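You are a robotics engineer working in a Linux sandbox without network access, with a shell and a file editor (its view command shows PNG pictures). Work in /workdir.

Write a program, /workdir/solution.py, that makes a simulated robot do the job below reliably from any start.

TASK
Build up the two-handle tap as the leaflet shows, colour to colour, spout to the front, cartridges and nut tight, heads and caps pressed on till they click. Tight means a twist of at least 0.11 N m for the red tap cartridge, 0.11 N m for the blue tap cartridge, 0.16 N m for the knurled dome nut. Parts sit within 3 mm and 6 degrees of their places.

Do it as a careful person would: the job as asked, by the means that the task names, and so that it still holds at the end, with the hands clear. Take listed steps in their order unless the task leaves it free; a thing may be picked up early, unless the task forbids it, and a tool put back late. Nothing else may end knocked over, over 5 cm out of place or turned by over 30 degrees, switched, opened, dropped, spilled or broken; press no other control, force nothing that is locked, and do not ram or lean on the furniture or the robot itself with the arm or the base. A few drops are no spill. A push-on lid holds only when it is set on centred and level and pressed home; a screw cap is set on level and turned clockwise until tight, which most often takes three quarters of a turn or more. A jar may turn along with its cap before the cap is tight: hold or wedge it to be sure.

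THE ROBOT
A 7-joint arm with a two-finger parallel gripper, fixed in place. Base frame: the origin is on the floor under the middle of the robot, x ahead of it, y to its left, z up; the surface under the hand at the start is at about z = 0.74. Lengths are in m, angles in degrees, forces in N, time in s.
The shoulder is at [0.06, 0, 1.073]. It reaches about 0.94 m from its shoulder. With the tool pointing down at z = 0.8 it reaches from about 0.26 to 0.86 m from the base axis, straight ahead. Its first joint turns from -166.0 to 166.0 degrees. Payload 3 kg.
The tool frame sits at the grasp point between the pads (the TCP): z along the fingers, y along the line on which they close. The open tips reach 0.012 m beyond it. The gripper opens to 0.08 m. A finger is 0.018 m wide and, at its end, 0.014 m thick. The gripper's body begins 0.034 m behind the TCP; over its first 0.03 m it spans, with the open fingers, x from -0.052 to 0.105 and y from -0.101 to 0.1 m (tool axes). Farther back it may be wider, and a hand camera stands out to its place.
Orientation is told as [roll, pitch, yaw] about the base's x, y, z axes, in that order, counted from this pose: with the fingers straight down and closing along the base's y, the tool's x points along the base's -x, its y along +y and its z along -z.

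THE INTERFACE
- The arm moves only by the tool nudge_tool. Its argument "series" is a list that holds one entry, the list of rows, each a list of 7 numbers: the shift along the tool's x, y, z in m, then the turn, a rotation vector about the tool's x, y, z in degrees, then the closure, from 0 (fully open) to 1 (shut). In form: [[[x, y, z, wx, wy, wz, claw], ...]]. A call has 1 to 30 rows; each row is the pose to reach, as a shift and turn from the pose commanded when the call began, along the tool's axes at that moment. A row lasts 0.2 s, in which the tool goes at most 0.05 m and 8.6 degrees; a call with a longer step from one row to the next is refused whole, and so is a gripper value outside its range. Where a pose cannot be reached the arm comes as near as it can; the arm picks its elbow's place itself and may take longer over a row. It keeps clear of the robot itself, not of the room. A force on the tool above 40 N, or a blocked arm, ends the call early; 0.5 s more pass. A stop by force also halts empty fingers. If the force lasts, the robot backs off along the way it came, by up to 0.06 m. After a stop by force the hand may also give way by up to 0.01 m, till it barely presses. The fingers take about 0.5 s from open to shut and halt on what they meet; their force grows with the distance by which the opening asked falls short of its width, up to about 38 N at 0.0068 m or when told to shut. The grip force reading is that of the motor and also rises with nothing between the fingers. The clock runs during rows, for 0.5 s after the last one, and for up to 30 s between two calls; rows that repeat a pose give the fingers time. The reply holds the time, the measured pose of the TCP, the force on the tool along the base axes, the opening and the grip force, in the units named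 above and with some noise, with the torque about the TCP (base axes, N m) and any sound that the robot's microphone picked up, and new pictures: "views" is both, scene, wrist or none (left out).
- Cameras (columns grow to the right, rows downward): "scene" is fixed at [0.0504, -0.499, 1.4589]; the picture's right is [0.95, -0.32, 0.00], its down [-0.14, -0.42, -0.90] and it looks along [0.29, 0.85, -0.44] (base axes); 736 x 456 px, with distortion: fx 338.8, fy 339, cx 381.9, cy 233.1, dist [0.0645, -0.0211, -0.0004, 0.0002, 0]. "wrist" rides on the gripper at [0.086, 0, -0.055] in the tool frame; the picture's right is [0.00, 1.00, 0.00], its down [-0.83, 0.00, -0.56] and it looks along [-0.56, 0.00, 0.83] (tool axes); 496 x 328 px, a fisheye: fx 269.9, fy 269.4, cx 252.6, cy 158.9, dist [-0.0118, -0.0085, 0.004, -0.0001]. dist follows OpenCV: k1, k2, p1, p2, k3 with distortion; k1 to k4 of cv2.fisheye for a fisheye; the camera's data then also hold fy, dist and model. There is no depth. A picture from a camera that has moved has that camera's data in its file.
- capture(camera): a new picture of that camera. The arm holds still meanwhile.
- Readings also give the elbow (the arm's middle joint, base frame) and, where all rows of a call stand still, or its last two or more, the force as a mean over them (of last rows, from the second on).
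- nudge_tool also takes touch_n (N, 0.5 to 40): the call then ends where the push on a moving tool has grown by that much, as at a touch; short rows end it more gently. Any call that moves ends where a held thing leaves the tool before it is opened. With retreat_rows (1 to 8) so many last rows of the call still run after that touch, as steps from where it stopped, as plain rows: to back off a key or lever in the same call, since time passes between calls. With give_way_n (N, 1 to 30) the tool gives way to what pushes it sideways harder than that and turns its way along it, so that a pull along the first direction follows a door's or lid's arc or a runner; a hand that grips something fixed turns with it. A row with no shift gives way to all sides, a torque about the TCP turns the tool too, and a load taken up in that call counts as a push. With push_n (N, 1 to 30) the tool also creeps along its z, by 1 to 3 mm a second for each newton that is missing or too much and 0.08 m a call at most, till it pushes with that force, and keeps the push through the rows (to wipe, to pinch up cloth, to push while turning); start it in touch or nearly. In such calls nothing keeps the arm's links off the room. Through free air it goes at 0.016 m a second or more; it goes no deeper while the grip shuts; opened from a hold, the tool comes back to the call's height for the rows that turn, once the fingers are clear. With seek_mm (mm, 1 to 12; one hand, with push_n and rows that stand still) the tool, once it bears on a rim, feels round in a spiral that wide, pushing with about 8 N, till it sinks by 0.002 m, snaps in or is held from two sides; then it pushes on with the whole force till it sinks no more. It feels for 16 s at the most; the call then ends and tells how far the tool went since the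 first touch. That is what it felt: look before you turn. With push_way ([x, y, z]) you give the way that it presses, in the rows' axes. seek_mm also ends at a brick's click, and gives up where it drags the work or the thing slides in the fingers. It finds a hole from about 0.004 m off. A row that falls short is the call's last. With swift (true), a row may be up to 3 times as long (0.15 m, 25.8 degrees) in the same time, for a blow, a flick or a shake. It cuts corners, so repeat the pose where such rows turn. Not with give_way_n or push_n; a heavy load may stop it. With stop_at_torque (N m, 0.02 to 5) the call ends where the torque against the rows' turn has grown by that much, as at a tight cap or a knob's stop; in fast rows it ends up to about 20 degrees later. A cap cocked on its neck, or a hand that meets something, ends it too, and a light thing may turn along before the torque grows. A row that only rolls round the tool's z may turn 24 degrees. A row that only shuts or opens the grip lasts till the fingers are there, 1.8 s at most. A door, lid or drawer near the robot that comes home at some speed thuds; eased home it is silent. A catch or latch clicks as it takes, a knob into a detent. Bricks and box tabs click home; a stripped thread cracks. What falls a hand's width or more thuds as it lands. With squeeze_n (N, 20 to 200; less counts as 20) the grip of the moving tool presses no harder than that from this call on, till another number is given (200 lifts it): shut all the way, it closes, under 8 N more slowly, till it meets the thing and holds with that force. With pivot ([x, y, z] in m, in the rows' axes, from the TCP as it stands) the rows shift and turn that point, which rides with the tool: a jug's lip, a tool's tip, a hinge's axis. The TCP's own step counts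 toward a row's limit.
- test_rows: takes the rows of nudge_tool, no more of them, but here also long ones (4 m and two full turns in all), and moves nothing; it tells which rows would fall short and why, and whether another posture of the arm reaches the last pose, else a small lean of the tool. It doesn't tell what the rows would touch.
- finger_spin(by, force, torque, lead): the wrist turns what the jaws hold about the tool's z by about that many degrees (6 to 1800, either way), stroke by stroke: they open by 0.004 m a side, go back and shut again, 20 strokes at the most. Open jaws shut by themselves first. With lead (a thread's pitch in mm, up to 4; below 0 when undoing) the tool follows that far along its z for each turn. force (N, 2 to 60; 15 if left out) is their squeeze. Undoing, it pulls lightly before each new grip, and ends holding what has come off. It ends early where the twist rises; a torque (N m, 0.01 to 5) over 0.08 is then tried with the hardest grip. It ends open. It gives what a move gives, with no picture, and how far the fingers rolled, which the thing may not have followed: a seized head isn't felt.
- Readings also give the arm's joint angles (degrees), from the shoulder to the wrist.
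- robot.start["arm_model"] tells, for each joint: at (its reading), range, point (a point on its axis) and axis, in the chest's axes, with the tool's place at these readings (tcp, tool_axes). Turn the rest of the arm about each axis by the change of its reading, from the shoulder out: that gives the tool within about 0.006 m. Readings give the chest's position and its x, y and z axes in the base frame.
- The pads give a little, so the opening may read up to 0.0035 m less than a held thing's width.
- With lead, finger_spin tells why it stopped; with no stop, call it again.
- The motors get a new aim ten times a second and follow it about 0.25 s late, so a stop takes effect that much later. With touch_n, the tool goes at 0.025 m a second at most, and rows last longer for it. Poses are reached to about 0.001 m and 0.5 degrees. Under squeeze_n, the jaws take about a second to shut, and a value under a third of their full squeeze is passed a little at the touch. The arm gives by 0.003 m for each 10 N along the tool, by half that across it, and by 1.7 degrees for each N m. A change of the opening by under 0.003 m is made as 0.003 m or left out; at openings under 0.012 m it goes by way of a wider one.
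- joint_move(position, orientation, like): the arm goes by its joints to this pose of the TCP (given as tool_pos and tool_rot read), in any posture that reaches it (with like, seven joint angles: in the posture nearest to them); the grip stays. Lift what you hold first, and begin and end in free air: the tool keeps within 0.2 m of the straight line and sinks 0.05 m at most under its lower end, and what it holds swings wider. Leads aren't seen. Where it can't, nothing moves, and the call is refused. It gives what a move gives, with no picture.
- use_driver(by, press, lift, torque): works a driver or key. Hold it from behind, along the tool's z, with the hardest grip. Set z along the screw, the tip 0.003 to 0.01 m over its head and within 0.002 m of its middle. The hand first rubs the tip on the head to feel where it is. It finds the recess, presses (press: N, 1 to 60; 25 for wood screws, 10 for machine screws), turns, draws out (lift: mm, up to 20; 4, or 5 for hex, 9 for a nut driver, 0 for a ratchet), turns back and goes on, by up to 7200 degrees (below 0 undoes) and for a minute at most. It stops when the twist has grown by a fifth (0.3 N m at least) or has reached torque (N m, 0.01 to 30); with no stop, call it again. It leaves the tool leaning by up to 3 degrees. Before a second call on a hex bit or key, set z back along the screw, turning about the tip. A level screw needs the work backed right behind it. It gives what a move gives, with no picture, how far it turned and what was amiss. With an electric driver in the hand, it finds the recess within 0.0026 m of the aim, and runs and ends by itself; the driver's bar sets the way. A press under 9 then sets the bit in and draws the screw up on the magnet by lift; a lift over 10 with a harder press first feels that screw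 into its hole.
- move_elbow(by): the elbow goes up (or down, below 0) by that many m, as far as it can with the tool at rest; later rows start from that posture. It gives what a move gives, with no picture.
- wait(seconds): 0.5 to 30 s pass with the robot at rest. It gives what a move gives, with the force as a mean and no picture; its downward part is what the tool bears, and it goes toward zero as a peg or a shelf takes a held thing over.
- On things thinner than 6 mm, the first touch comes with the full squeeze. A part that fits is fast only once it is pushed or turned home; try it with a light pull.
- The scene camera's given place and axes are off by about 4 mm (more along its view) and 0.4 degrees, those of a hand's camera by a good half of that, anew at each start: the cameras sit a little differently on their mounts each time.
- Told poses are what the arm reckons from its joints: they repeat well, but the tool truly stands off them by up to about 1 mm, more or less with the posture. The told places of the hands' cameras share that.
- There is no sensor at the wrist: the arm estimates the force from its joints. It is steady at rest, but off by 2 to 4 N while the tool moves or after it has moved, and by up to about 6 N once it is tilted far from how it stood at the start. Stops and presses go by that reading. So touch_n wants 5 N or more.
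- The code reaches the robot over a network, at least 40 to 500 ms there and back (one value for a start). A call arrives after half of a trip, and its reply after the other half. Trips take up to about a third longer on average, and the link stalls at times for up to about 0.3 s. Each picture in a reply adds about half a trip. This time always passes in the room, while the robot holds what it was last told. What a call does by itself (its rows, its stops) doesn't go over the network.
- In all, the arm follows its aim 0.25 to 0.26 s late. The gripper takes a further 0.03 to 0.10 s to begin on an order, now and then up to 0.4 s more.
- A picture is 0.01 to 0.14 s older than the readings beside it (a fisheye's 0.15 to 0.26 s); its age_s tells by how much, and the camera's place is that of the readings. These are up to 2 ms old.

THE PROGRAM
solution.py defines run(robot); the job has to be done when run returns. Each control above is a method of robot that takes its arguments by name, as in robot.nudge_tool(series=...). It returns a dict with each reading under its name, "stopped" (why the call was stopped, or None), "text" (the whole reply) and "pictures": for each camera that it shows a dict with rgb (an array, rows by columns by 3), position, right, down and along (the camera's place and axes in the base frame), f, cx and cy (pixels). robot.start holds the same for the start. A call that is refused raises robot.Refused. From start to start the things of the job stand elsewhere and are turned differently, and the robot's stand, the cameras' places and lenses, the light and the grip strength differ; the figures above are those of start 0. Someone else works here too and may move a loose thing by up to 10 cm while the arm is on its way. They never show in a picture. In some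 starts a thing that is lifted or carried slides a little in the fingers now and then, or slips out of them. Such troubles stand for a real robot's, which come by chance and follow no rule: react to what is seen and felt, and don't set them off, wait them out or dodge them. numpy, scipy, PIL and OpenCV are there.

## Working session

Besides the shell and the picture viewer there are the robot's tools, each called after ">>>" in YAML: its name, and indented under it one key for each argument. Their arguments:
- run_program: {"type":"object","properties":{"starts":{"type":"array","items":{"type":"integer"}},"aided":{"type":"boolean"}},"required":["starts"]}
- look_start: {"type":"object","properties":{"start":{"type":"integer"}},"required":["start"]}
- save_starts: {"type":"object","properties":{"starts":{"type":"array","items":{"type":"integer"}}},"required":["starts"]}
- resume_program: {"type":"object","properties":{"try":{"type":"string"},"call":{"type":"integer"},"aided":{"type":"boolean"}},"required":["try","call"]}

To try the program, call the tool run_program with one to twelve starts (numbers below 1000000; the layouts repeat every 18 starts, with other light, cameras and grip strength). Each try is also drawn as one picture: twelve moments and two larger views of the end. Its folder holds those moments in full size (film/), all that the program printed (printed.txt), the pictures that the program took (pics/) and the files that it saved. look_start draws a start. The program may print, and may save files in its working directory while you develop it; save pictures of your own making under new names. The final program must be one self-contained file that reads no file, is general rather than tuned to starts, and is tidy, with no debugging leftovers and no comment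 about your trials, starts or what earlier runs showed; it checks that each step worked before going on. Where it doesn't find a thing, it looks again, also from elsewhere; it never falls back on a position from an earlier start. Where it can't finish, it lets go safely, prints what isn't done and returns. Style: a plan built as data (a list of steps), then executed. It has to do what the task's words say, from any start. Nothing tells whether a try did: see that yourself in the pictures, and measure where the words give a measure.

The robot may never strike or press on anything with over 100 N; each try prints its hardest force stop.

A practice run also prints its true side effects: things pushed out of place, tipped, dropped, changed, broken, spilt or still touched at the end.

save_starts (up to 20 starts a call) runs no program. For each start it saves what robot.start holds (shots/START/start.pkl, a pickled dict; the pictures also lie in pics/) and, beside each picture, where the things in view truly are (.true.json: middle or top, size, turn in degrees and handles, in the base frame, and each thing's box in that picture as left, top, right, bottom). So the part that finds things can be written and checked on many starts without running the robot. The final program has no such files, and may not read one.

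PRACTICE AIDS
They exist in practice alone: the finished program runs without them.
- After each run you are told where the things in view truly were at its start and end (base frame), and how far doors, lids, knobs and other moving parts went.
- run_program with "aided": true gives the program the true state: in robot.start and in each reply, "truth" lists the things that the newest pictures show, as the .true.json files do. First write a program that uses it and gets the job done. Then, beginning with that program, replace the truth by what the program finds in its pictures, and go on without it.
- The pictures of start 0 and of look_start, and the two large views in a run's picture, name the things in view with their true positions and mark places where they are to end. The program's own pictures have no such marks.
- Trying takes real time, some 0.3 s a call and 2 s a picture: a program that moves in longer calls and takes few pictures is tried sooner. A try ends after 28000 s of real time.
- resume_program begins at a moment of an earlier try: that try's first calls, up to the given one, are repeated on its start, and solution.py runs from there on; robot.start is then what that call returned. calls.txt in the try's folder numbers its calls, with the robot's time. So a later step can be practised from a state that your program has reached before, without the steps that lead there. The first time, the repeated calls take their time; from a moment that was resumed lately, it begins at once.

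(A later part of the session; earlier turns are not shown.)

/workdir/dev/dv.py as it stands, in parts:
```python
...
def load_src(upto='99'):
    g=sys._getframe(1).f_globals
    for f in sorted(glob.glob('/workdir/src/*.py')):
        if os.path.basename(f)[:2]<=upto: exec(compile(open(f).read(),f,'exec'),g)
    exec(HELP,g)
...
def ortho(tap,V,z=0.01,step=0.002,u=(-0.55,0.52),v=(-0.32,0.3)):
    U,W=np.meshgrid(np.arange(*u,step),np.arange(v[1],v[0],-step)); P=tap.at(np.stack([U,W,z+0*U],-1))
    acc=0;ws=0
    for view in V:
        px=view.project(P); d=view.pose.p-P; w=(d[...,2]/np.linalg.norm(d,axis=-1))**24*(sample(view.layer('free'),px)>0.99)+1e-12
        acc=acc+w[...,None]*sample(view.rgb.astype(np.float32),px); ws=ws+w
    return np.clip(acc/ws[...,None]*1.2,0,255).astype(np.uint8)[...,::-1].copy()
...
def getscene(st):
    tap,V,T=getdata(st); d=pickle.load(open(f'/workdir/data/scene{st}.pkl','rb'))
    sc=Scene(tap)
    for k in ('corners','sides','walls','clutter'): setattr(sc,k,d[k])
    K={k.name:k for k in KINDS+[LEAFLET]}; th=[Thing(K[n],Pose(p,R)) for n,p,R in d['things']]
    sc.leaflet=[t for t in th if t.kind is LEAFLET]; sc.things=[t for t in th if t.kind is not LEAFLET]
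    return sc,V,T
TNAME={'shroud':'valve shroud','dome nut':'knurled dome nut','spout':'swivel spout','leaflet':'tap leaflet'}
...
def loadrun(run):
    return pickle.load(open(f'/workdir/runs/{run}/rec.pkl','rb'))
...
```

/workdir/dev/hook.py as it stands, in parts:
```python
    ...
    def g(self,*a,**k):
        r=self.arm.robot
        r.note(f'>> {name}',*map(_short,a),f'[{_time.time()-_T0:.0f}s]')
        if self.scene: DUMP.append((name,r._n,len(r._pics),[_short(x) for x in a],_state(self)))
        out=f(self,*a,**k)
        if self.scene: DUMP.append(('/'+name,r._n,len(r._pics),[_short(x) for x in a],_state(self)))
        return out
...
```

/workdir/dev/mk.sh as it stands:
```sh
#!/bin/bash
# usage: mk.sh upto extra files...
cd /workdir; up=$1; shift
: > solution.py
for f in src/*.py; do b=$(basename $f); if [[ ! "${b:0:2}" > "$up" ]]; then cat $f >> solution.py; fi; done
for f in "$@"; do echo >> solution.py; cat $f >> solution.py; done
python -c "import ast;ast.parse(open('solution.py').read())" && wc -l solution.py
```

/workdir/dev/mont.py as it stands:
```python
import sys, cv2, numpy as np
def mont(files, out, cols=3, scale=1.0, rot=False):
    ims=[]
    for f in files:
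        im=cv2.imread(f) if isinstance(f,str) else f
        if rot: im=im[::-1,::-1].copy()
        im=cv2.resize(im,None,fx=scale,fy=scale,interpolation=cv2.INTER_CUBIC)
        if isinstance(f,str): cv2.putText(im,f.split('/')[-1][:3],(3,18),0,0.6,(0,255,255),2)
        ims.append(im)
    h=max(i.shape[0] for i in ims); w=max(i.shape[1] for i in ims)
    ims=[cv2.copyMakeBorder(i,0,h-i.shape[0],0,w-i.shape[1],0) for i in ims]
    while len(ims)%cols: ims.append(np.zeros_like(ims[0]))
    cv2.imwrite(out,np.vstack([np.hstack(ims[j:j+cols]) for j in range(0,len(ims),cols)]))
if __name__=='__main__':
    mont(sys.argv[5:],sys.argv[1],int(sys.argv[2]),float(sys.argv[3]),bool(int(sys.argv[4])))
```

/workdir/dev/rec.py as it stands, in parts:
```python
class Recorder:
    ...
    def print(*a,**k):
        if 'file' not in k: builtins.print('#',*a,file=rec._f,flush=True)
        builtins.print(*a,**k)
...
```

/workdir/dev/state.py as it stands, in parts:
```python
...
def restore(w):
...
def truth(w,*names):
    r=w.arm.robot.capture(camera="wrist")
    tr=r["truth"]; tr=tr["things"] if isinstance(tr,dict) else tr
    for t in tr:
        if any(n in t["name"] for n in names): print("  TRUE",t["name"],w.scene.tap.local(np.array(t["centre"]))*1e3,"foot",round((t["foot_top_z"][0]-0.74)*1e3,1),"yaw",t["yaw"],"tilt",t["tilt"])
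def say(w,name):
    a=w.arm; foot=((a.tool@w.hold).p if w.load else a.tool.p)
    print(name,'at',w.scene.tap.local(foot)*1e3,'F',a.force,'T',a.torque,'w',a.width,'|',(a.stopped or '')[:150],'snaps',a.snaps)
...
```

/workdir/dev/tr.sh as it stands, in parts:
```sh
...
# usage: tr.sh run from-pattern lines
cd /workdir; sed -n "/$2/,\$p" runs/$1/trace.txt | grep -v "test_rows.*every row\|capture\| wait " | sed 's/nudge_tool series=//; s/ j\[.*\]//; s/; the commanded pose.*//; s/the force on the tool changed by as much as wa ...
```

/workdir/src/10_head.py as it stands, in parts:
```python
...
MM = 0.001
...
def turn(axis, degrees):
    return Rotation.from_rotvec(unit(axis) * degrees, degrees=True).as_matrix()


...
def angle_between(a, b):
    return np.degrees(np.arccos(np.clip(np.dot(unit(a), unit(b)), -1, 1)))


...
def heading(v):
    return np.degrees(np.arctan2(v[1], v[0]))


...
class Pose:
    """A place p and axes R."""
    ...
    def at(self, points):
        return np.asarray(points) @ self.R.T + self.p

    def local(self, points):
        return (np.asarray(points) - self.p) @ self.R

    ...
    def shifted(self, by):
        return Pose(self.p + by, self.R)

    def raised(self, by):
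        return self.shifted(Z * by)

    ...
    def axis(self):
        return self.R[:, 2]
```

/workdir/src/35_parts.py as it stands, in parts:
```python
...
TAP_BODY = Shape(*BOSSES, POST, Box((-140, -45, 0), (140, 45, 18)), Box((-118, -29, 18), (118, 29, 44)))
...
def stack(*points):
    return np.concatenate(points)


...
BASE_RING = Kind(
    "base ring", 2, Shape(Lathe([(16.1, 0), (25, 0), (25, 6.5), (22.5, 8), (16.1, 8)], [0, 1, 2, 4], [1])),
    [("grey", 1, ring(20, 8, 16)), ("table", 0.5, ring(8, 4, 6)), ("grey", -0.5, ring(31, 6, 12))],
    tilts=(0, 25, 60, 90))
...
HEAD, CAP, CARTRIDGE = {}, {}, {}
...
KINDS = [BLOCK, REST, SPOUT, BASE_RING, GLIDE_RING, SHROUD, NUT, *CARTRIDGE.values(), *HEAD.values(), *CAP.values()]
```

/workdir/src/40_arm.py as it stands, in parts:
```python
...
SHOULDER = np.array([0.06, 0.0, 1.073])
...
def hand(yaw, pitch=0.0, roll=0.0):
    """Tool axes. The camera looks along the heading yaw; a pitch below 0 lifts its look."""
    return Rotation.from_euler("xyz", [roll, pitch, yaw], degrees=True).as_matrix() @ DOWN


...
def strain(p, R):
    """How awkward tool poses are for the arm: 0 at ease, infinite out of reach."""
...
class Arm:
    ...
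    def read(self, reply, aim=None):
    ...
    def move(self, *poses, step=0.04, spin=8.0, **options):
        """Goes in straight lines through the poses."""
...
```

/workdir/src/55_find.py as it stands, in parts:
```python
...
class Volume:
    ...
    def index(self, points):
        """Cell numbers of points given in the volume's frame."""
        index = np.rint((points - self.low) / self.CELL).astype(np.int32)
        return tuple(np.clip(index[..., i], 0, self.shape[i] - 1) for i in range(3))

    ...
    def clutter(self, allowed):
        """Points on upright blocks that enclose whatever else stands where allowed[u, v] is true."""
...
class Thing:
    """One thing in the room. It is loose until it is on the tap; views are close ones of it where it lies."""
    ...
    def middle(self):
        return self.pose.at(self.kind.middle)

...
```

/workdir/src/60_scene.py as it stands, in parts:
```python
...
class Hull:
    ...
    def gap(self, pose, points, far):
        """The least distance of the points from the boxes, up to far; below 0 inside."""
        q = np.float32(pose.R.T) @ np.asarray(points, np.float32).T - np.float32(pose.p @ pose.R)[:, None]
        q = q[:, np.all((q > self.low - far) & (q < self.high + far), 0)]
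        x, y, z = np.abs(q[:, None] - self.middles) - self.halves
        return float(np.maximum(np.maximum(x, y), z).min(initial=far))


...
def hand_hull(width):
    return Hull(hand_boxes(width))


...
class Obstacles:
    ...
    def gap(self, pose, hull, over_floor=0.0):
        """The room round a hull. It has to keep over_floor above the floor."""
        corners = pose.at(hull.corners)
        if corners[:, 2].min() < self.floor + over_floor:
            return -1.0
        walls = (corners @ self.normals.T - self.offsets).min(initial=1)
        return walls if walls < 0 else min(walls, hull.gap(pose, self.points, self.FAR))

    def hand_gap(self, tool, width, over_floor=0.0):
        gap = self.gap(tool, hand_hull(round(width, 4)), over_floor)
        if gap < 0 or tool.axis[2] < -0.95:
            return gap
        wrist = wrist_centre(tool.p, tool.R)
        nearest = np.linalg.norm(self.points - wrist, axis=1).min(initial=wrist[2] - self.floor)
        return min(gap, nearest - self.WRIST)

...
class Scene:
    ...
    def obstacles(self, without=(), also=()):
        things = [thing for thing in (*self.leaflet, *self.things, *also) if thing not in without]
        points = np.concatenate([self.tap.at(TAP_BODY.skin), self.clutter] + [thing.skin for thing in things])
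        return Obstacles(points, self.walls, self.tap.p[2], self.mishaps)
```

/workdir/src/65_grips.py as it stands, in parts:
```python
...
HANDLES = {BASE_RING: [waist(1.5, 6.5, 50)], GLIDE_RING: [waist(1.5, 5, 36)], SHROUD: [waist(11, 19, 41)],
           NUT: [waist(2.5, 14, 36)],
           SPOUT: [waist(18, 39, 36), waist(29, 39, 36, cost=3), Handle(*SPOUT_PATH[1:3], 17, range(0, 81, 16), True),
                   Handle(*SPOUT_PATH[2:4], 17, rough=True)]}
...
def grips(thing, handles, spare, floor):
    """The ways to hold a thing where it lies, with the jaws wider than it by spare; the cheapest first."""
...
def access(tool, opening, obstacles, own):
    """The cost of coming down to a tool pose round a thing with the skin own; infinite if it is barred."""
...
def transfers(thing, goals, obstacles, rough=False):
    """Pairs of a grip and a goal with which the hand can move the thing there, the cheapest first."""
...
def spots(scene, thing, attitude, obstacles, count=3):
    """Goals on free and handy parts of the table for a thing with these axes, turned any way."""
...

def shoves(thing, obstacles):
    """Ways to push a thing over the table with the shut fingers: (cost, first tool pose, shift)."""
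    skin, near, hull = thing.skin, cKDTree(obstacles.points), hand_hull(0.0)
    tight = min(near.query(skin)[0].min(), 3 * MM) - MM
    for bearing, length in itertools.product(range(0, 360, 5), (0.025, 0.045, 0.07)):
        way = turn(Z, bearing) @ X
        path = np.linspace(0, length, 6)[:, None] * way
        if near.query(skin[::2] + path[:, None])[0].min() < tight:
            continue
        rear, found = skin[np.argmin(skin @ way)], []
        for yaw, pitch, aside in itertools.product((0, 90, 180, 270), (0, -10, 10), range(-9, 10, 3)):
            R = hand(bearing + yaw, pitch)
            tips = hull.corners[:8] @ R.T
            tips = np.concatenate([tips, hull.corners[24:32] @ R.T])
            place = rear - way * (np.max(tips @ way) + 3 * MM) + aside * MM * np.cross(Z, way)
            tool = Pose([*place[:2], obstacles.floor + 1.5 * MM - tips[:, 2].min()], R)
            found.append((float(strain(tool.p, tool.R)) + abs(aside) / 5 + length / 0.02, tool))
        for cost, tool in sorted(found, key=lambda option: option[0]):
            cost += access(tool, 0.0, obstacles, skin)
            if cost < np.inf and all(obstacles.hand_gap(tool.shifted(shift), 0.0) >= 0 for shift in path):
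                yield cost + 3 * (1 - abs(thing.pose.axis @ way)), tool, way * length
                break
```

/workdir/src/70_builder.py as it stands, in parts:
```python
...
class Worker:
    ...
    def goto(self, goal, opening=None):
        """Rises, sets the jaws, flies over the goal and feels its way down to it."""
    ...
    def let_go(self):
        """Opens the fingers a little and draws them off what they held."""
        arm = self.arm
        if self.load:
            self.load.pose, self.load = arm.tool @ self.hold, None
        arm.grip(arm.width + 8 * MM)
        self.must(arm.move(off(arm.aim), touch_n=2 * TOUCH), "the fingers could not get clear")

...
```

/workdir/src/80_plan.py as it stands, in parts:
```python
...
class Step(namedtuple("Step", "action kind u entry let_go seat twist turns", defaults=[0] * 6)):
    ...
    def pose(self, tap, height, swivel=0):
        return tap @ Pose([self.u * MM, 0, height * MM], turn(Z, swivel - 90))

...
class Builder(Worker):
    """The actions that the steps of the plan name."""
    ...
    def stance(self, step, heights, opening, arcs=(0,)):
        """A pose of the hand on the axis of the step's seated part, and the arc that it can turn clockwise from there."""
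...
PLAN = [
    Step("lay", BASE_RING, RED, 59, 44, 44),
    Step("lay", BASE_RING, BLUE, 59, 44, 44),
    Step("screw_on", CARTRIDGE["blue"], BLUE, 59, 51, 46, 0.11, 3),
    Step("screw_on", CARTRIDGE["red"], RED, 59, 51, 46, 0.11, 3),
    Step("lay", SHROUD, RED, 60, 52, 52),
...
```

```bash
cd /workdir; for r in 030_start16 035_start11 035_start5 036_start2 036_start3 042_start1 042_start6; do echo "== $r"; awk '/>> insert .* head/{p=1} />> let_go/{if(p==2)p=0} />> take/{if(p)p=2} p' runs/$r/trace.txt | grep "touch_n=6\|push_n\|HELD\|SLID" | sed 's/nudge_tool series=//; s/ j\[.*\]//; s/; the commanded pose.*//; s/the force on the tool changed by as much as was asked/touch/; s/push_way=\[[^]]*\]//' | cut -c1-330; done
```

```text
== 030_start16
# HELD red tap head [-0.74  0.14 -0.27] 0
# HELD red tap head [-0.72  0.08 -0.27] 0
725 4rows claw1.00 touch_n=6 t1234.4 p[0.5252, -0.161, 0.8577] r[0.0, -0.4, 4.7] F[0.0, -1.3, 0.1] Tz0.0 w0.0432 stopped in row 4: touch
726 8rows claw1.00 push_n=25  seek_mm=4 t1238.6 p[0.5248, -0.1603, 0.8453] r[-0.1, -0.9, 5.1] F[0.3, -0.8, 0.4] Tz0.02 w0.0432 | heard: snap | stopped in row 8: it sank and bears again, or is held from two sides
# HELD blue tap head [-0.01  0.82 -0.27] 0
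# HELD blue tap head [-0.38  0.74 -0.47] 0
752 3rows claw1.00 touch_n=6 t1279.4 p[0.5252, -0.3402, 0.8572] r[0.1, -0.1, -6.6] F[-0.2, -0.8, -0.2] Tz-0.03 w0.0435 stopped in row 3: touch
753 8rows claw1.00 push_n=25  seek_mm=4 t1283.4 p[0.5251, -0.3403, 0.845] r[0.0, -0.4, -6.6] F[0.8, -0.3, 2.1] Tz0.06 w0.0435 | heard: snap | stopped in row 8: it sank and bears again, or is held from two sides
== 035_start11
# HELD red tap head [0.11 0.16 0.44] 0
# HELD red tap head [-0.27  0.14  0.34] 0
598 4rows claw1.00 touch_n=6 t927.9 p[0.2597, 0.725, 0.8571] r[-0.1, 0.0, 101.3] F[0.0, 0.3, 2.4] Tz-0.04 w0.0423 
# HELD blue tap head [ 0.02 -0.09  0.35] 0
# HELD blue tap head [0.02 0.05 1.26] 0
624 4rows claw1.00 touch_n=6 t964.2 p[0.4397, 0.7255, 0.8564] r[-0.1, -9.9, 80.3] F[-0.1, 0.1, 2.5] Tz-0.02 w0.0432 
== 035_start5
# HELD red tap head [ 0.03  0.8  -0.77] 0
# HELD red tap head [-0.12  0.34 -0.88] 0
643 3rows claw1.00 touch_n=6 t1123.1 p[0.5197, 0.2929, 0.8543] r[-0.2, 0.0, 60.5] F[3.1, -0.2, 3.1] Tz0.11 w0.0429 
# HELD blue tap head [-0.14  0.17 -1.68] 0
# HELD blue tap head [ 0.42  0.1  -1.38] 0
669 4rows claw1.00 touch_n=6 t1165.0 p[0.6478, 0.1664, 0.8538] r[0.1, 0.1, 39.4] F[3.2, -1.6, 2.5] Tz-0.06 w0.0437 
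== 036_start2
# HELD red tap head [ 0.24  0.48 -0.61] 0
# HELD red tap head [ 0.1   0.51 -0.41] 0
850 4rows claw1.00 touch_n=6 t1439.9 p[0.2102, 0.6258, 0.8551] r[-0.4, -0.5, 102.9] F[1.0, 0.3, 3.3] Tz0.18 w0.0437 
# HELD blue tap head [ 0.03 -0.45 -1.11] 0
# HELD blue tap head [ 0.06  0.47 -1.31] 0
875 4rows claw1.00 touch_n=6 t1481.5 p[0.3903, 0.6255, 0.8549] r[-0.1, -0.1, 89.9] F[2.4, 2.7, 3.5] Tz0.19 w0.0437 
== 036_start3
# HELD red tap head [-0.77 -0.9  -0.89] 1
# HELD red tap head [ 0.   -0.86 -0.48] 1
609 3rows claw1.00 touch_n=6 t1021.8 p[0.4835, 0.5404, 0.8538] r[-0.2, 0.1, 78.8] F[-1.2, -1.3, 2.9] Tz0.12 w0.0437 
# HELD blue tap head [-0.35 -0.23 -0.59] 0
# HELD blue tap head [-0.25 -0.41 -0.78] 0
636 4rows claw1.00 touch_n=6 t1064.8 p[0.6112, 0.4133, 0.856] r[0.2, -0.2, 59.9] F[-3.2, 0.5, 2.7] Tz0.09 w0.043 stopped in row 4: touch
637 8rows claw1.00 push_n=25  seek_mm=4 t1070.0 p[0.6111, 0.4137, 0.8287] r[0.0, -1.2, 59.8] F[-0.2, 1.6, 3.7] Tz0.16 w0.0425 | heard: snap | stopped in row 8: it sank and bears again, or is held from two sides
#   SLID blue tap head call 637 [ -1.11  -0.65 -16.27] -1 w 0.0425
== 042_start1
# HELD red tap head [ 0.26 -0.34 -0.27] 0
# HELD red tap head [ 0.1   0.14 -0.75] 0
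600 4rows claw1.00 touch_n=6 t901.4 p[0.3101, 0.6251, 0.8559] r[-0.1, -5.1, 96.7] F[0.1, -1.0, 4.2] Tz0.28 w0.0435 
# HELD blue tap head [-0.13  0.66 -0.74] 0
# HELD blue tap head [-0.38  0.2  -0.74] 0
625 4rows claw1.00 touch_n=6 t938.5 p[0.4904, 0.625, 0.8546] r[-0.1, 0.0, 79.9] F[1.1, -0.7, 3.0] Tz0.33 w0.044 
== 042_start6
# HELD red tap head [-0.56 -0.5  -1.31] 0
# HELD red tap head [-0.4  -0.14 -0.71] 0
649 4rows claw1.00 touch_n=6 t925.7 p[0.2598, 0.5747, 0.8571] r[0.5, -30.3, 117.0] F[-1.0, -1.2, 0.4] Tz-0.1 w0.0426 stopped in row 4: touch
# HELD blue tap head [-0.44 -0.27 -1.71] 0
# HELD blue tap head [ 0.12  0.05 -1.21] 0
678 3rows claw1.00 touch_n=6 t963.9 p[0.4398, 0.5757, 0.8543] r[-0.1, 0.4, 80.4] F[-0.3, -2.8, 1.6] Tz0.08 w0.0432 
# HELD blue tap head [ 0.23 -0.33 -1.83] 0
# HELD blue tap head [-0.59 -1.13 -1.92] 0
775 5rows claw1.00 touch_n=6 t1073.9 p[0.15, 0.415, 0.7543] r[-0.2, -14.8, 162.1] F[1.3, -0.9, -1.6] Tz-0.02 w0.0435 stopped in row 5: touch
```

```bash
cd /workdir; grep -n "^68[3-9] \|^69[0-2] " runs/042_start6/trace.txt | cut -c1-420; cat > dev/h2.py <<'E'
from dv import *
load_src()
rec=loadrun('042_start6')
print([(i,n) for i,(n,r) in enumerate(rec['pics']) if 660<n<710])
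E
cd dev; python h2.py; grep -n "^68[0-9]\|^69[0-3]" ../runs/042_start6/calls.txt | cut -c1-200
```

```text
893:683 nudge_tool series=1rows claw1.00 t970.0 p[0.4392, 0.5755, 0.8786] r[-0.2, 0.4, 80.4] F[1.3, -0.3, 2.9] Tz0.14 w0.0 j[76, 40, -23, 93, 18, 51, -34] mean force: [1.27, 0.11, 1.99] | 
894:684 test_rows series=2rows claw1.00  every row is in reach
895:685 nudge_tool series=1rows claw1.00 t970.8 p[0.4394, 0.5751, 0.8829] r[-0.1, 0.4, 86.5] F[0.7, -1.1, -0.9] Tz-0.09 w0.0 j[75, 39, -22, 93, 17, 52, -40] 
896:686 nudge_tool series=21rows claw1.00 touch_n=27 t974.1 p[0.4402, 0.5763, 0.8815] r[0.0, 0.0, 86.7] F[0.9, -0.2, 1.4] Tz0.06 w0.0 j[75, 40, -22, 93, 18, 51, -40] stopped in row 13: the force on the tool changed by as much as was asked; the commanded pose now lies on the row's line, as far along as the tool got
898:687 nudge_tool series=1rows claw1.00 t974.9 p[0.4391, 0.5742, 0.8857] r[0.0, -0.1, 86.7] F[1.9, -0.7, 0.1] Tz-0.05 w0.0 j[75, 39, -22, 94, 18, 51, -40] 
900:688 test_rows series=1rows claw1.00  every row is in reach
901:689 nudge_tool series=1rows claw1.00 t975.8 p[0.4392, 0.5741, 0.8856] r[0.0, -0.1, 86.7] F[1.8, -0.7, 0.1] Tz-0.05 w0.0 j[75, 39, -22, 94, 18, 51, -40] mean force: [1.84, -0.72, 0.12] | 
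902:690 test_rows series=2rows claw1.00  every row is in reach
903:691 nudge_tool series=1rows claw1.00 t976.6 p[0.4403, 0.5747, 0.8838] r[0.0, 0.0, 86.6] F[2.7, -0.2, -0.3] Tz0.09 w0.0 j[75, 39, -22, 93, 18, 51, -40] 
904:692 nudge_tool series=22rows claw1.00 touch_n=33 t981.6 p[0.4398, 0.5751, 0.8528] r[0.0, -0.1, 86.7] F[0.6, 0.4, 3.4] Tz0.14 w0.0 j[74, 42, -21, 93, 19, 48, -41] 
[(77, 664), (78, 667), (79, 700), (80, 704), (81, 708)]
680:680 965.6 s nudge_tool
681:681 967.2 s nudge_tool
682:682 967.4 s test_rows
683:683 970.0 s nudge_tool
684:684 970.0 s test_rows
685:685 970.8 s nudge_tool
686:686 974.1 s nudge_tool
687:687 974.9 s nudge_tool
688:688 975.0 s test_rows
689:689 975.8 s nudge_tool
690:690 975.8 s test_rows
691:691 976.6 s nudge_tool
692:692 981.6 s nudge_tool
693:693 983.0 s nudge_tool
```

```bash
cd /workdir; python dev/state.py 042_start6 679; cat > dev/e7.py <<'E'
def run(robot):
    b=restore(Builder(robot)); arm=b.arm; step=PLAN[14]
    truth(b,'blue tap head'); say(b,'start')
    thing=b.fitted[step]=b.load
    b.let_go(); truth(b,'blue tap head'); say(b,'let go')
    thing.pose, thing.loose = step.pose(b.scene.tap, step.seat), False
    (tool, _) = b.stance(step, [step.kind.ends[1, 2] + 0.012], 0.0)
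    tool = tool.shifted(-0.012 * (tool.axis + Z) + MM * Z)
    b.goto(tool.raised(0.018), 0.0); truth(b,'blue tap head'); say(b,'over')
    for z in np.arange(14,-12,-1.5):
        arm.move(tool.raised(z*MM),step=1.5*MM); say(b,f'z{z}'); truth(b,'blue tap head')
        if arm.stopped or arm.force[2]>33: break
E
dev/mk.sh 99 dev/hook.py dev/_state.py dev/e7.py dev/rec.py
```

```text
state from let_go 679 []
2089 solution.py
```

>>> resume_program:
  try: "042_start6"
  call: 679
  aided: true

```text
start 6: the program ran to its end; ended at 979 s after 21 calls; force stops 1, the hardest at 50 N; side effects: tp head cold is still touched; picture: runs/043_start6/film.png
truly, at the start (base frame, m): base ring middle [0.156, 0.469, 0.744], turned 160.0 degrees; valve shroud middle [0.099, 0.387, 0.756], turned 111.0 degrees; base ring middle [0.083, 0.703, 0.744], turned 19.0 degrees; valve shroud middle [0.025, 0.386, 0.756], turned -62.0 degrees; glide ring middle [0.608, 0.362, 0.742], turned 96.0 degrees; glide ring middle [0.487, 0.465, 0.742], turned -142.0 degrees; swivel spout middle [0.596, 0.521, 0.794], turned -8.0 degrees; red tap cartridge middle [0.182, 0.589, 0.75], turned -120.0 degrees; red tap head middle [0.338, 0.371, 0.754], turned 163.0 degrees; red index cap middle [0.256, 0.418, 0.747], turned -29.0 degrees; blue tap cartridge middle [0.064, 0.568, 0.77], turned -9.0 degrees; blue tap head middle [0.195, 0.383, 0.754], turned -20.0 degrees; blue index cap middle [0.224, 0.483, 0.747], turned 5.0 degrees; knurled dome nut middle [0.419, 0.458, 0.752], turned -151.0 degrees; vent tube middle [-0.057, 0.542, 0.784], turned 0.0 degrees; vent tube middle [-0.123, 0.542, 0.784], turned 0.0 degrees
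truly, at the end (base frame, m): base ring middle [0.26, 0.575, 0.788], turned -140.0 degrees; valve shroud middle [0.26, 0.576, 0.808], turned 92.0 degrees; base ring middle [0.44, 0.576, 0.788], turned 39.0 degrees; valve shroud middle [0.44, 0.576, 0.808], turned -152.0 degrees; glide ring middle [0.35, 0.575, 0.787], turned 105.0 degrees; glide ring middle [0.35, 0.576, 0.832], turned 149.0 degrees; swivel spout middle [0.35, 0.495, 0.828], turned 0.0 degrees; red tap head middle [0.26, 0.575, 0.84], turned 163.0 degrees; blue tap cartridge middle [0.44, 0.575, 0.813], turned -91.0 degrees; blue tap head middle [0.446, 0.579, 0.848], turned -24.0 degrees; blue index cap middle [0.224, 0.483, 0.747], turned 5.0 degrees; knurled dome nut middle [0.35, 0.575, 0.846], turned -79.0 degrees; tap leaflet middle [0.379, 0.746, 0.873], turned 0.0 degrees; spout rest middle [0.571, 0.517, 0.763], turned -3.0 degrees; valve block middle [0.094, 0.563, 0.748], turned -9.0 degrees
  TRUE blue tap head [ 90.14  -0.2  111.11] foot 96.0 yaw -20.0 tilt 0
start at [89.71  0.09 96.3 ] F [-0.2 -2.8  1.5] T [0.19 0.06 0.07] w 0.0432 |  snaps 0
  TRUE blue tap head [ 90.14  -0.2  112.11] foot 97.0 yaw -20.0 tilt 0
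let go at [ 89.95   0.2  139.21] F [0.1 0.6 0.6] T [-0.02  0.12  0.09] w 0.0513 |  snaps 0
  TRUE blue tap head [ 96.15   2.79 111.11] foot 83.0 yaw -23.0 tilt 28
over at [ 89.25  -0.1  144.31] F [ 1.2 -0.3 -1.6] T [-0.03  0.3  -0.01] w 0.0 |  snaps 0
z14.0 at [ 90.55  -0.1  143.91] F [ 0.9 -0.9  3.7] T [0.02 0.16 0.04] w 0.0 |  snaps 0
  TRUE blue tap head [ 96.15   2.79 110.11] foot 82.0 yaw -23.0 tilt 29
z12.5 at [ 91.05   0.6  143.71] F [ 1.4 -1.2  8.8] T [0.01 0.25 0.04] w 0.0 |  snaps 0
  TRUE blue tap head [ 96.15   2.79 110.11] foot 81.0 yaw -23.0 tilt 30
z11.0 at [ 90.75   0.6  143.71] F [ 1.7 -1.1 13.8] T [0.04 0.3  0.11] w 0.0 |  snaps 0
  TRUE blue tap head [ 96.15   2.79 110.11] foot 81.0 yaw -23.0 tilt 30
z9.5 at [ 91.15   1.1  143.61] F [ 2.  -2.9 20.6] T [-0.08  0.33  0.24] w 0.0 |  snaps 0
  TRUE blue tap head [ 96.15   2.79 109.11] foot 80.0 yaw -24.0 tilt 31
z8.0 at [ 90.85   1.1  143.61] F [ 2.5 -2.6 26.8] T [-0.03  0.38  0.25] w 0.0 |  snaps 0
  TRUE blue tap head [ 96.15   2.79 109.11] foot 81.0 yaw -24.0 tilt 31
z6.5 at [ 91.55   1.5  143.31] F [ 2.4 -2.1 34.8] T [-0.06  0.37  0.07] w 0.0 |  snaps 0
  TRUE blue tap head [ 96.15   3.79 109.11] foot 80.0 yaw -24.0 tilt 32
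```

```bash
cd /workdir; grep -n "stopped in" runs/042_start6/trace.txt | grep -v "as much as was asked\|it sank and bears" | cut -c1-420; echo; for r in 030_start16 035_start11 035_start5 036_start2 036_start3 042_start1; do echo == $r; grep -n "stopped in" runs/$r/trace.txt | grep -v "as much as was asked\|it sank and bears" | sed 's/ j\[.*\]//' | cut -c1-330; done
```

```text
857:658 nudge_tool series=21rows claw1.00 touch_n=27 t938.6 p[0.2593, 0.5754, 0.8668] r[-0.1, 0.1, 101.0] F[2.2, -0.5, 0.4] Tz0.14 w0.0 j[87, 28, -17, 114, 12, 40, -38] heard: snap | stopped in row 18: the force on the tool passed its limit at 50 N (the readings are from after the stop); the commanded pose is now the measured one

== 030_start16
183:154 nudge_tool series=7rows claw1.00 squeeze_n=26 stop_at_torque=0.28 t256.5 p[0.5247, -0.3404, 0.8169] r[0.1, -0.1, 18.3] F[0.1, 1.5, 1.3] Tz0.27 w0.0192 stopped in row 4: the torque grew by the amount asked; the commanded pose is now the measured one
269:235 nudge_tool series=7rows claw1.00 squeeze_n=26 stop_at_torque=0.28 t392.1 p[0.524, -0.3405, 0.8188] r[0.1, -0.2, 13.1] F[0.0, -0.8, -0.3] Tz0.07 w0.0198 stopped in row 5: the torque grew by the amount asked; the commanded pose is now the measured one
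275:241 nudge_tool series=7rows claw1.00 squeeze_n=26 stop_at_torque=0.28 t405.9 p[0.5238, -0.3408, 0.8167] r[0.0, -0.4, 13.0] F[0.1, -0.2, 0.7] Tz0.11 w0.0198 stopped in row 4: the torque grew by the amount asked; the commanded pose is now the measured one
279:245 nudge_tool series=7rows claw1.00 squeeze_n=26 stop_at_torque=0.28 t414.4 p[0.5234, -0.3406, 0.8169] r[0.1, -0.3, 10.9] F[-1.4, -0.1, 0.4] Tz0.08 w0.0201 stopped in row 5: the torque grew by the amount asked; the commanded pose is now the measured one
289:255 nudge_tool series=7rows claw1.00 squeeze_n=26 stop_at_torque=0.28 t437.3 p[0.5241, -0.3405, 0.8168] r[0.2, -0.1, 14.3] F[0.4, -1.2, 0.3] Tz0.1 w0.0195 stopped in row 4: the torque grew by the amount asked; the commanded pose is now the measured one
360:321 nudge_tool series=7rows claw1.00 squeeze_n=26 stop_at_torque=0.28 t534.4 p[0.5245, -0.3405, 0.8217] r[0.0, -0.2, 13.9] F[0.1, -0.3, 1.0] Tz0.02 w0.0192 stopped in row 5: the torque grew by the amount asked; the commanded pose is now the measured one
362:323 nudge_tool series=7rows claw1.00 squeeze_n=26 stop_at_torque=0.28 t537.9 p[0.5241, -0.3404, 0.8218] r[0.1, -0.4, 7.4] F[0.5, 0.4, -0.4] Tz0.0 w0.0201 stopped in row 4: the torque grew by the amount asked; the commanded pose is now the measured one
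366:327 nudge_tool series=7rows claw1.00 squeeze_n=26 stop_at_torque=0.28 t546.9 p[0.5248, -0.3403, 0.8202] r[0.0, 0.0, -39.4] F[-0.6, 0.0, 0.1] Tz0.08 w0.0186 stopped in row 7: the torque grew by the amount asked; the commanded pose is now the measured one
422:372 nudge_tool series=7rows claw1.00 squeeze_n=26 stop_at_torque=0.28 t623.2 p[0.5249, -0.1604, 0.8202] r[0.1, 0.2, -49.4] F[0.7, -1.1, 0.0] Tz-0.01 w0.0186 stopped in row 7: the torque grew by the amount asked; the commanded pose is now the measured one
442:392 nudge_tool series=7rows claw1.00 squeeze_n=26 stop_at_torque=0.28 t671.3 p[0.5253, -0.1601, 0.817] r[0.0, -0.1, 47.1] F[-0.4, -2.4, 1.1] Tz0.14 w0.0195 stopped in row 4: the torque grew by the amount asked; the commanded pose is now the measured one
444:394 nudge_tool series=7rows claw1.00 squeeze_n=26 stop_at_torque=0.28 t674.7 p[0.5251, -0.1604, 0.8171] r[0.1, -0.2, 43.5] F[-0.2, -2.1, 0.0] Tz-0.01 w0.0198 stopped in row 4: the torque grew by the amount asked; the commanded pose is now the measured one
446:396 nudge_tool series=7rows claw1.00 squeeze_n=26 stop_at_torque=0.28 t677.9 p[0.5243, -0.161, 0.817] r[0.1, -0.3, 46.4] F[-1.4, -2.7, 0.5] Tz0.05 w0.0195 stopped in row 4: the torque grew by the amount asked; the commanded pose is now the measured one
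755:625 nudge_tool series=7rows claw1.00 squeeze_n=26 stop_at_torque=0.33 t1086.3 p[0.5251, -0.2502, 0.8503] r[0.0, 0.1, 49.8] F[0.1, -0.6, 1.1] Tz0.14 w0.0351 stopped in row 3: the torque grew by the amount asked; the commanded pose is now the measured one
763:633 nudge_tool series=7rows claw1.00 squeeze_n=26 stop_at_torque=0.33 t1103.5 p[0.5246, -0.2506, 0.8499] r[0.0, 0.1, 44.7] F[-0.9, -1.9, -0.3] Tz-0.09 w0.0354 stopped in row 4: the torque grew by the amount asked; the commanded pose is now the measured one
767:637 nudge_tool series=7rows claw1.00 squeeze_n=26 stop_at_torque=0.33 t1111.2 p[0.5252, -0.2501, 0.8498] r[0.0, 0.0, 39.3] F[-2.3, -2.6, -0.5] Tz-0.16 w0.0351 stopped in row 4: the torque grew by the amount asked; the commanded pose is now the measured one
769:639 nudge_tool series=7rows claw1.00 squeeze_n=26 stop_at_torque=0.33 t1114.4 p[0.525, -0.2502, 0.8496] r[0.0, -0.1, 42.2] F[-1.5, -0.5, 0.7] Tz-0.11 w0.0354 stopped in row 4: the torque grew by the amount asked; the commanded pose is now the measured one
801:662 nudge_tool series=1rows claw1.00 squeeze_n=200 t1151.2 p[0.3256, -0.5693, 0.7592] r[0.0, -0.1, -65.1] F[-0.2, -0.9, -0.8] Tz-0.09 w0.0531 | stopped in row 1: the force on the tool passed its limit at 40 N (the readings are from after the stop); the commanded pose is now the measured one
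802:# Trying again, as the fingers missed the red head (stopped in row 1: the force on the tool passed its limit at 40 N (the readings are from after the stop); the commanded pose is now the measured one).
== 035_start11
== 035_start5
== 036_start2
== 036_start3
== 042_start1
428:335 nudge_tool series=2rows claw1.00 touch_n=20.0 t496.9 p[0.2933, 0.5459, 0.8292] r[-0.1, -0.1, 77.1] F[1.9, 0.3, -1.0] Tz-0.04 w0.0087 stopped in row 2: the held thing left the tool; the commanded pose is now the measured one
```

```bash
cd /workdir; nproc; cp -r src old/src_e; cat > dev/h3.py <<'E'
# mover test: which displaced things can be fetched
from dv import *
load_src()
import collections
from multiprocessing import Pool
def valid(sc,t):
    sk=t.skin
    if min(((sk-p)@n).min() for p,n in sc.sides)<0.005: return False
    others=np.concatenate([sc.tap.at(TAP_BODY.skin),sc.clutter]+[o.skin for o in sc.things+sc.leaflet if o is not t])
    return cKDTree(others[:,:2]).query(np.concatenate([sk[:,:2],[t.middle[:2]]]))[0].min()>0.009
def cases(st):
    sc,V,T=getscene(st); rng=np.random.default_rng(st); out=[]
    for i,t in enumerate(sc.things):
        if not t.kind.round or t.kind in CARTRIDGE.values(): continue
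        p0=t.pose; n=0
        for _ in range(200):
            a=rng.uniform(0,2*np.pi); d=rng.uniform(0.04,0.1)
            t.pose=p0.shifted(d*np.array([np.cos(a),np.sin(a),0]))
            if valid(sc,t):
                ob=sc.obstacles([t]); step=[s for s in PLAN if s.kind is t.kind][0]
                own=t.skin
                ok=next((g for sp in (0.01,0.005) for g in grips(t,HANDLES[t.kind],sp,ob.floor) if access(g.tool,g.opening,ob,own)<np.inf),None)
                out.append((st,i,t.kind.name,t.pose.p,sc.tap.local(t.pose.p),ok is not None))
                n+=1
                if n==5: break
        t.pose=p0
    return out
if __name__=='__main__':
    R=[r for rs in Pool(4).map(cases,range(18)) for r in rs]
    pickle.dump(R,open('h3.pkl','wb'))
    print(len(R),sum(not r[5] for r in R))
    for r in R:
        if not r[5]: print(r[0],r[2],r[4]*1e3,round(np.linalg.norm((r[3]-SHOULDER)[:2]),2))
E
cd dev; time OMP_NUM_THREADS=1 timeout 560 python h3.py
```

```text
2
990 18
4 base ring [-351.86  -65.49    0.  ] 0.46
4 shroud [-217.39  208.02    0.  ] 0.74
6 base ring [-242.28  198.35    0.  ] 0.77
7 glide ring [224.24  43.21   0.  ] 0.87
8 base ring [-293.56  -47.79    0.  ] 0.58
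8 base ring [-235.22  190.19    0.  ] 0.82
11 shroud [-357.44  118.55    0.  ] 0.85
11 shroud [-337.81  146.99    0.  ] 0.87
11 shroud [-367.94  125.91    0.  ] 0.85
11 shroud [-343.62  132.72    0.  ] 0.86
14 base ring [-316.99  217.68    0.  ] 0.86
15 base ring [-238.66  209.28    0.  ] 0.89
15 base ring [-237.47  194.04    0.  ] 0.88
15 shroud [-424.68  107.95    0.  ] 0.81
15 shroud [-385.67   96.8     0.  ] 0.79
16 glide ring [ 397.35 -102.64    0.  ] 0.74
16 base ring [-271.86  189.26    0.  ] 0.65
17 base ring [-270.58  175.77    0.  ] 0.85
real	0m12.769s
user	0m22.947s
sys	0m0.244s
```

```bash
cd /workdir; cat dev/sub.py; python - <<'E'
import re
p='/workdir/src/65_grips.py'; s=open(p).read()
i=s.index('def shoves(')
s=s[:i]+'''def pushers(thing, way, obstacles):
    """Tool poses in which the shut fingertips stand just behind a thing, with their costs; the cheapest first."""
    skin, hull = thing.skin, hand_hull(0.0)
    rear = skin[np.argmin(skin @ way)] if abs(thing.pose.axis[2]) < 0.9 else thing.middle - way * np.ptp(skin @ way) / 2
    options = []
    for yaw, pitch in itertools.product(range(0, 360, 30), (0, -10, 10, -25, 25, -40, 40, -55, 55)):
        R = hand(heading(way) + yaw, pitch)
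        corners = hull.corners @ R.T
        toe = corners[corners[:, 2] < corners[:, 2].min() + MM].mean(0)
        tool = Pose([*rear[:2], obstacles.floor + 1.5 * MM] - toe, R)
        options += [(strain(tool.p, R) + 0.7 * (yaw % 90 > 0) + abs(aside) / 5, tool.shifted(aside * MM * np.cross(Z, way)))
                    for aside in (range(-9, 10, 3) if abs(pitch) <= 10 else [0])]
    for cost, tool in sorted(options, key=lambda option: option[0]):
        if cost < np.inf and obstacles.hand_gap(tool, 0.0) >= 0:
            while hull.gap(tool, skin, 3 * MM) < 2 * MM:
                tool = tool.shifted(-2 * MM * way)
            cost += access(tool, 0.0, obstacles, skin)
            if cost < np.inf:
                yield cost, tool


def shoves(thing, obstacles):
    """Ways to push a thing over the table with the shut fingers: (cost, first tool pose, shift)."""
    skin, near = thing.skin[::2], cKDTree(obstacles.points)
    tight = min(near.query(skin)[0].min(), 3 * MM) - MM
    for bearing in range(0, 360, 15 if abs(thing.pose.axis[2]) > 0.9 else 5):
        way = turn(Z, bearing) @ X
        tools = functools.cache(lambda: list(itertools.islice(pushers(thing, way, obstacles), 25)))
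        for length in (0.025, 0.045, 0.07, 0.1):
            path = np.linspace(0, length, 8)[:, None] * way
            swept = skin + path[:, None]
            if near.query(swept)[0].min() < tight or np.min(swept[-1] @ obstacles.normals.T - obstacles.offsets) < 0:
                break
            for cost, tool in tools():
                if all(obstacles.hand_gap(tool.shifted(shift), 0.0) >= 0 for shift in path):
                    yield cost + length / 0.02 + 3 * (1 - abs(thing.pose.axis @ way)), tool, way * length
                    break
'''
open(p,'w').write(s)
E
cat > dev/h4.py <<'E'
from dv import *
load_src()
from multiprocessing import Pool
def one(r):
    st,i,name,p,loc,ok=r
    sc,V,T=getscene(st); t=sc.things[i]; t.pose=Pose(p); ob=sc.obstacles([t]); t0=time.time()
    goals=spots(sc,t,np.eye(3),ob)
    sh=sorted(shoves(t,ob),key=lambda s:s[0]); t1=time.time()
    for k,(c,tool,shift) in enumerate(sh):
        if next(transfers(Thing(t.kind,t.pose.shifted(shift)),goals,ob,True),None):
            return f'{st} {name} {loc*1e3} n{len(sh)} k{k} c{c:.1f} lean{angle_between(tool.axis,-Z):.0f} shift{shift@sc.tap.R*1e3} t{t1-t0:.0f}/{time.time()-t1:.0f}'
    return f'{st} {name} {loc*1e3} n{len(sh)} FAIL r{np.linalg.norm((p-SHOULDER)[:2]):.2f} t{t1-t0:.0f}/{time.time()-t1:.0f}'
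R=[r for r in pickle.load(open('h3.pkl','rb')) if not r[5]]
R+=[(8,[i for i,t in enumerate(getscene(8)[0].things) if t.kind is BASE_RING and t.pose.p[1]>0.7][0],'base ring',np.array([0.124,0.794,0.74]),np.zeros(3),0)]
for l in Pool(2).map(one,R): print(l)
E
cd dev; time OMP_NUM_THREADS=1 timeout 560 python h4.py
```

```text
def sub(f,a,b,n=1):
    f='/workdir/src/'+[x for x in __import__('os').listdir('/workdir/src') if x.startswith(f)][0]
    s=open(f).read(); assert s.count(a)>=1,(f,a); open(f,'w').write(s.replace(a,b) if n==0 else s.replace(a,b,n))
4 base ring [-351.86  -65.49    0.  ] n0 FAIL r0.46 t3/0
4 shroud [-217.39  208.02    0.  ] n0 FAIL r0.74 t1/0
6 base ring [-242.28  198.35    0.  ] n0 FAIL r0.77 t1/0
7 glide ring [224.24  43.21   0.  ] n0 FAIL r0.87 t0/0
8 base ring [-293.56  -47.79    0.  ] n5 k2 c6.8 lean0 shift[-21.66 -12.49   0.  ] t3/2
8 base ring [-235.22  190.19    0.  ] n0 FAIL r0.82 t1/0
11 shroud [-357.44  118.55    0.  ] n0 FAIL r0.85 t1/0
11 shroud [-337.81  146.99    0.  ] n0 FAIL r0.87 t1/0
11 shroud [-367.94  125.91    0.  ] n0 FAIL r0.85 t1/0
11 shroud [-343.62  132.72    0.  ] n0 FAIL r0.86 t1/0
14 base ring [-316.99  217.68    0.  ] n5 FAIL r0.86 t1/0
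15 base ring [-238.66  209.28    0.  ] n0 FAIL r0.89 t1/0
15 base ring [-237.47  194.04    0.  ] n0 FAIL r0.88 t1/0
15 shroud [-424.68  107.95    0.  ] n0 FAIL r0.81 t1/0
15 shroud [-385.67   96.8     0.  ] n1 FAIL r0.79 t1/0
16 glide ring [ 397.35 -102.64    0.  ] n2 k0 c8.2 lean10 shift[12.48 21.66  0.  ] t1/0
16 base ring [-271.86  189.26    0.  ] n3 FAIL r0.65 t1/1
17 base ring [-270.58  175.77    0.  ] n0 FAIL r0.85 t1/0
8 base ring [0. 0. 0.] n7 FAIL r0.80 t2/1
real	0m14.291s
user	0m26.465s
sys	0m0.118s
```

```bash
cd /workdir; cat > dev/h5.py <<'E'
from dv import *
load_src()
R=[r for r in pickle.load(open('h3.pkl','rb')) if not r[5]]
ims=[]
for st in (4,11,15,17,7,16):
    sc,V,T=getscene(st); im=ortho(sc.tap,V)
    def px(P): 
        L=sc.tap.local(P); return np.stack([(L[...,0]+0.55)/0.002,(0.3-L[...,1])/0.002],-1)
    for q,z in zip(px(sc.clutter),sc.clutter[:,2]): cv2.circle(im,(int(q[0]),int(q[1])),1,(0,0,255),-1)
    cv2.polylines(im,[px(sc.corners).astype(np.int32)],True,(0,255,255),1)
    for l in sc.leaflet: cv2.polylines(im,[cv2.convexHull(px(l.skin).astype(np.int32))],True,(255,0,255),1)
    for r in R:
        if r[0]==st: q=px(r[3]); cv2.circle(im,(int(q[0]),int(q[1])),12,(0,255,0),2)
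    q=px(np.array([0.06,0,0.74])); cv2.circle(im,(int(q[0]),int(q[1])),int(0.8/0.002),(255,255,0),1)
    cv2.putText(im,f'{st} clutter top {(sc.clutter[:,2].max(initial=0.74)-0.74)*1e3:.0f}',(5,300),0,0.6,(0,255,255),2); ims.append(im)
mont(ims,'m.png',2)
E
cd dev; OMP_NUM_THREADS=1 python h5.py; ls m.png
```

```text
m.png
```

View /workdir/dev/m.png

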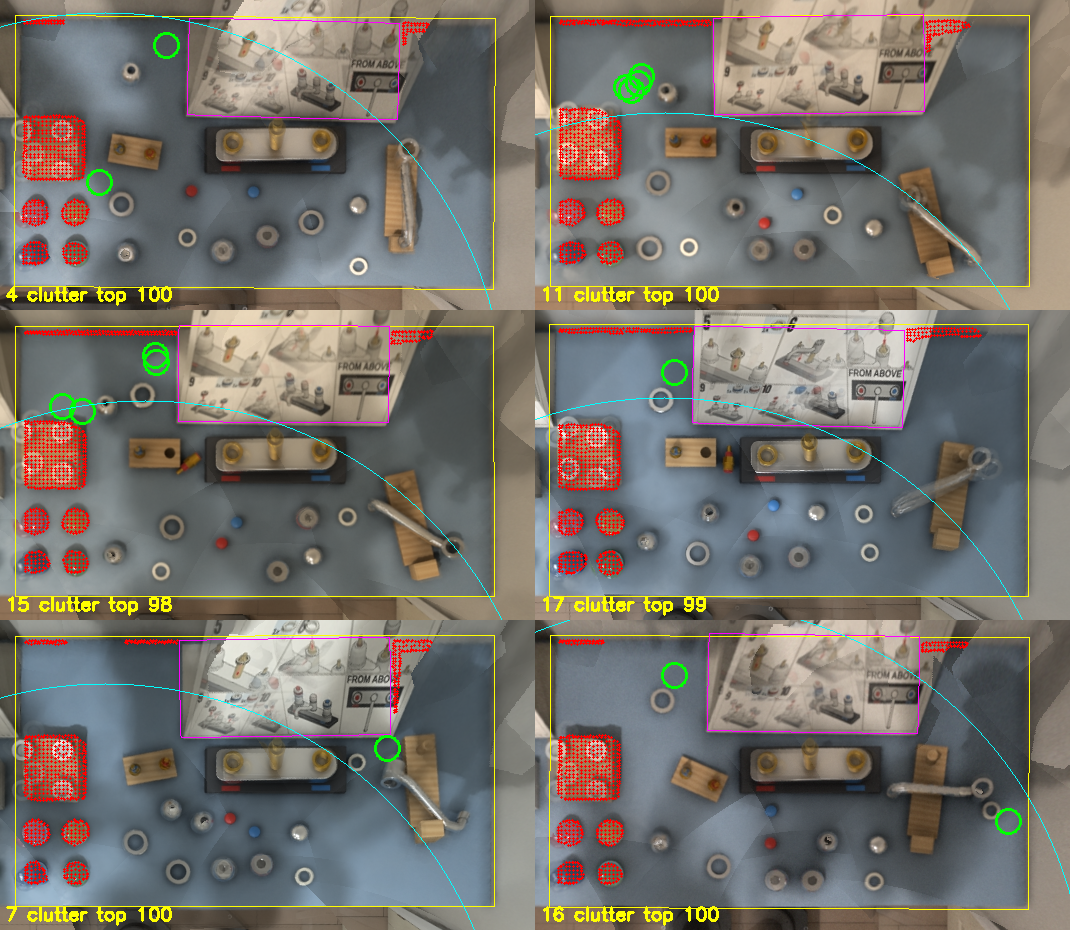

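```bash
cd /workdir; for r in runs/03[0569]_* runs/042_*; do echo "$r: $(grep -h "Trying again\|Giving\|built up" $r/printed.txt | cut -c1-90 | tr '\n' '|' | sed 's/Trying again, as //g' | cut -c1-400)"; done; cat > dev/h6.py <<'E'
from dv import *
load_src()
for run in sorted(os.listdir('/workdir/runs')):
    if run[:3] not in ('030','035','036','039','042'): continue
    try: rec=loadrun(run)
    except Exception as e: continue
    takes=[d for d in rec['dump'] if d[0]=='take']
    tap=Pose(*rec['dump'][-1][4]['tap'])
    lines=open(f'/workdir/runs/{run}/trace.txt').read().split('\n')
    for i,l in enumerate(lines):
        if 'Trying again' in l and ('missed' in l or 'not where' in l or 'met something over' in l):
            n=int([x for x in lines[:i] if x[:1].isdigit()][-1].split()[0])
            name=[k.name for k in KINDS if k.name in l][0]; name=TNAME.get(name,name)
            def tr(r): 
                t=r.get('truth') or []; t=t['things'] if isinstance(t,dict) else t
                return [np.array(x['centre']) for x in t if x['name']==name]
            before=[c for m,r in rec['pics'][:18] for c in tr(r)]; after=[c for m,r in rec['pics'] if n-8<m<n+60 for c in tr(r)]
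            new=[c for c in after if before and min(np.linalg.norm(c-b) for b in before)>0.01 and c[2]<0.775]
            if new:
                old=min(before,key=lambda b:np.linalg.norm(b-new[0])); print(run,name,tap.local(old)*1e3,'->',tap.local(new[0])*1e3,round(np.linalg.norm(old-new[0])*1e3),'r',np.linalg.norm((old-SHOULDER)[:2]).round(2),np.linalg.norm((new[0]-SHOULDER)[:2]).round(2))
            else: print(run,name,'?',l[:80])
E
cd dev; OMP_NUM_THREADS=1 python h6.py
```

```text
runs/030_start16: the blue cartridge does not get tight.|the blue cartridge does not get tight.|the fingers missed the red head (stopped in row 1: the force on the tool |
runs/030_start4: the fingers missed the base ring.|the blue cartridge does not get tight.|the blue cartridge can't be reached on the tap.|the blue cartridge can't be reached on the tap.|
runs/030_start8: the blue cartridge does not get tight.|the hand could not rise (stopped in row 2: the held thing left the tool; |no shroud is in sight.|no shroud is in sight.|
runs/035_start11: the shroud is not where it was.|The tap is built up.|
runs/035_start4: the fingers missed the shroud.|the shroud can't be gripped where it lies.|the shroud can't be gripped where it lies.|the shroud can't be gripped where it lies.|Giving up, as the shroud can't be gripped where it lies. Not done:|
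runs/035_start5: the fingers met something over the red cartridge (stopped in row 3: the f|The tap is built up.|
runs/035_start8: the fingers met something over the dome nut (stopped in row 5: the force |the fingers met something over the dome nut (stopped in row 5: the force |the fingers met something over the dome nut (stopped in row 5: the force |Giving up, as the fingers met something over the dome nut (stopped in row 5: the force on |
runs/036_start0: the hand could not rise.|no shroud is in sight.|no shroud is in sight.|no shroud is in sight.|Giving up, as no shroud is in sight. Not done:|
runs/036_start1: the hand was stopped in flight.|the hand met something on its way down.|the hand met something on its way down.|the hand was stopped in flight.|the hand could not rise.|Giving up, as the hand met something on its way down. Not done:|
runs/036_start2: there is no free way.|the spout can't be brought to a good place.|The tap is built up.|
runs/036_start3: the fingers missed the glide ring.|The tap is built up.|
runs/039_start0: 
runs/039_start1: 
runs/039_start16: 
runs/039_start8: 
runs/042_start0: the hand could not rise.|the hand could not rise.|Giving up, as the hand met something on its way down. Not done:|
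runs/042_start1: the hand could not rise.|The tap is built up.|
runs/042_start6: the fingers missed the red head.|the blue head is not on the tap.|The tap is built up.|
runs/042_start8: the fingers missed the base ring.|the hand was stopped in flight.|the base ring can't be gripped where it lies.|the base ring can't be gripped where it lies.|the base ring can't be gripped where it lies.|Giving up, as the base ring can't be gripped where it lies. Not done:|
030_start16 red tap head [   4.39 -220.86   14.07] -> [ 319.32 -198.85   14.07] 316 r 0.35 0.63
030_start4 base ring [  70.89 -142.67    4.16] -> [  -0.08 -120.57    4.16] 74 r 0.56 0.53
035_start11 valve shroud [-287.14  108.02   15.36] -> [-237.14   90.02   15.36] 53 r 0.83 0.82
035_start4 valve shroud [-290.83  151.51   16.05] -> [-258.83  236.51   16.05] 91 r 0.68 0.77
035_start5 red tap cartridge [-151.12   19.95   11.18] -> [-157.49   40.45   11.18] 21 r 0.56 0.57
035_start8 knurled dome nut ? # Trying again, as the fingers met something over the dome nut (stopped in row 5
035_start8 knurled dome nut ? # Trying again, as the fingers met something over the dome nut (stopped in row 5
035_start8 knurled dome nut ? # Trying again, as the fingers met something over the dome nut (stopped in row 5
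036_start3 glide ring [ 159.87 -114.12    2.39] -> [ 200.2  -138.83    2.39] 47 r 0.59 0.58
042_start6 red tap head [ -12.22 -204.02   15.11] -> [-280.07 -119.54   15.11] 281 r 0.46 0.46
042_start8 base ring [-271.01  108.06    3.8 ] -> [-225.86  168.95    3.8 ] 76 r 0.73 0.8
```

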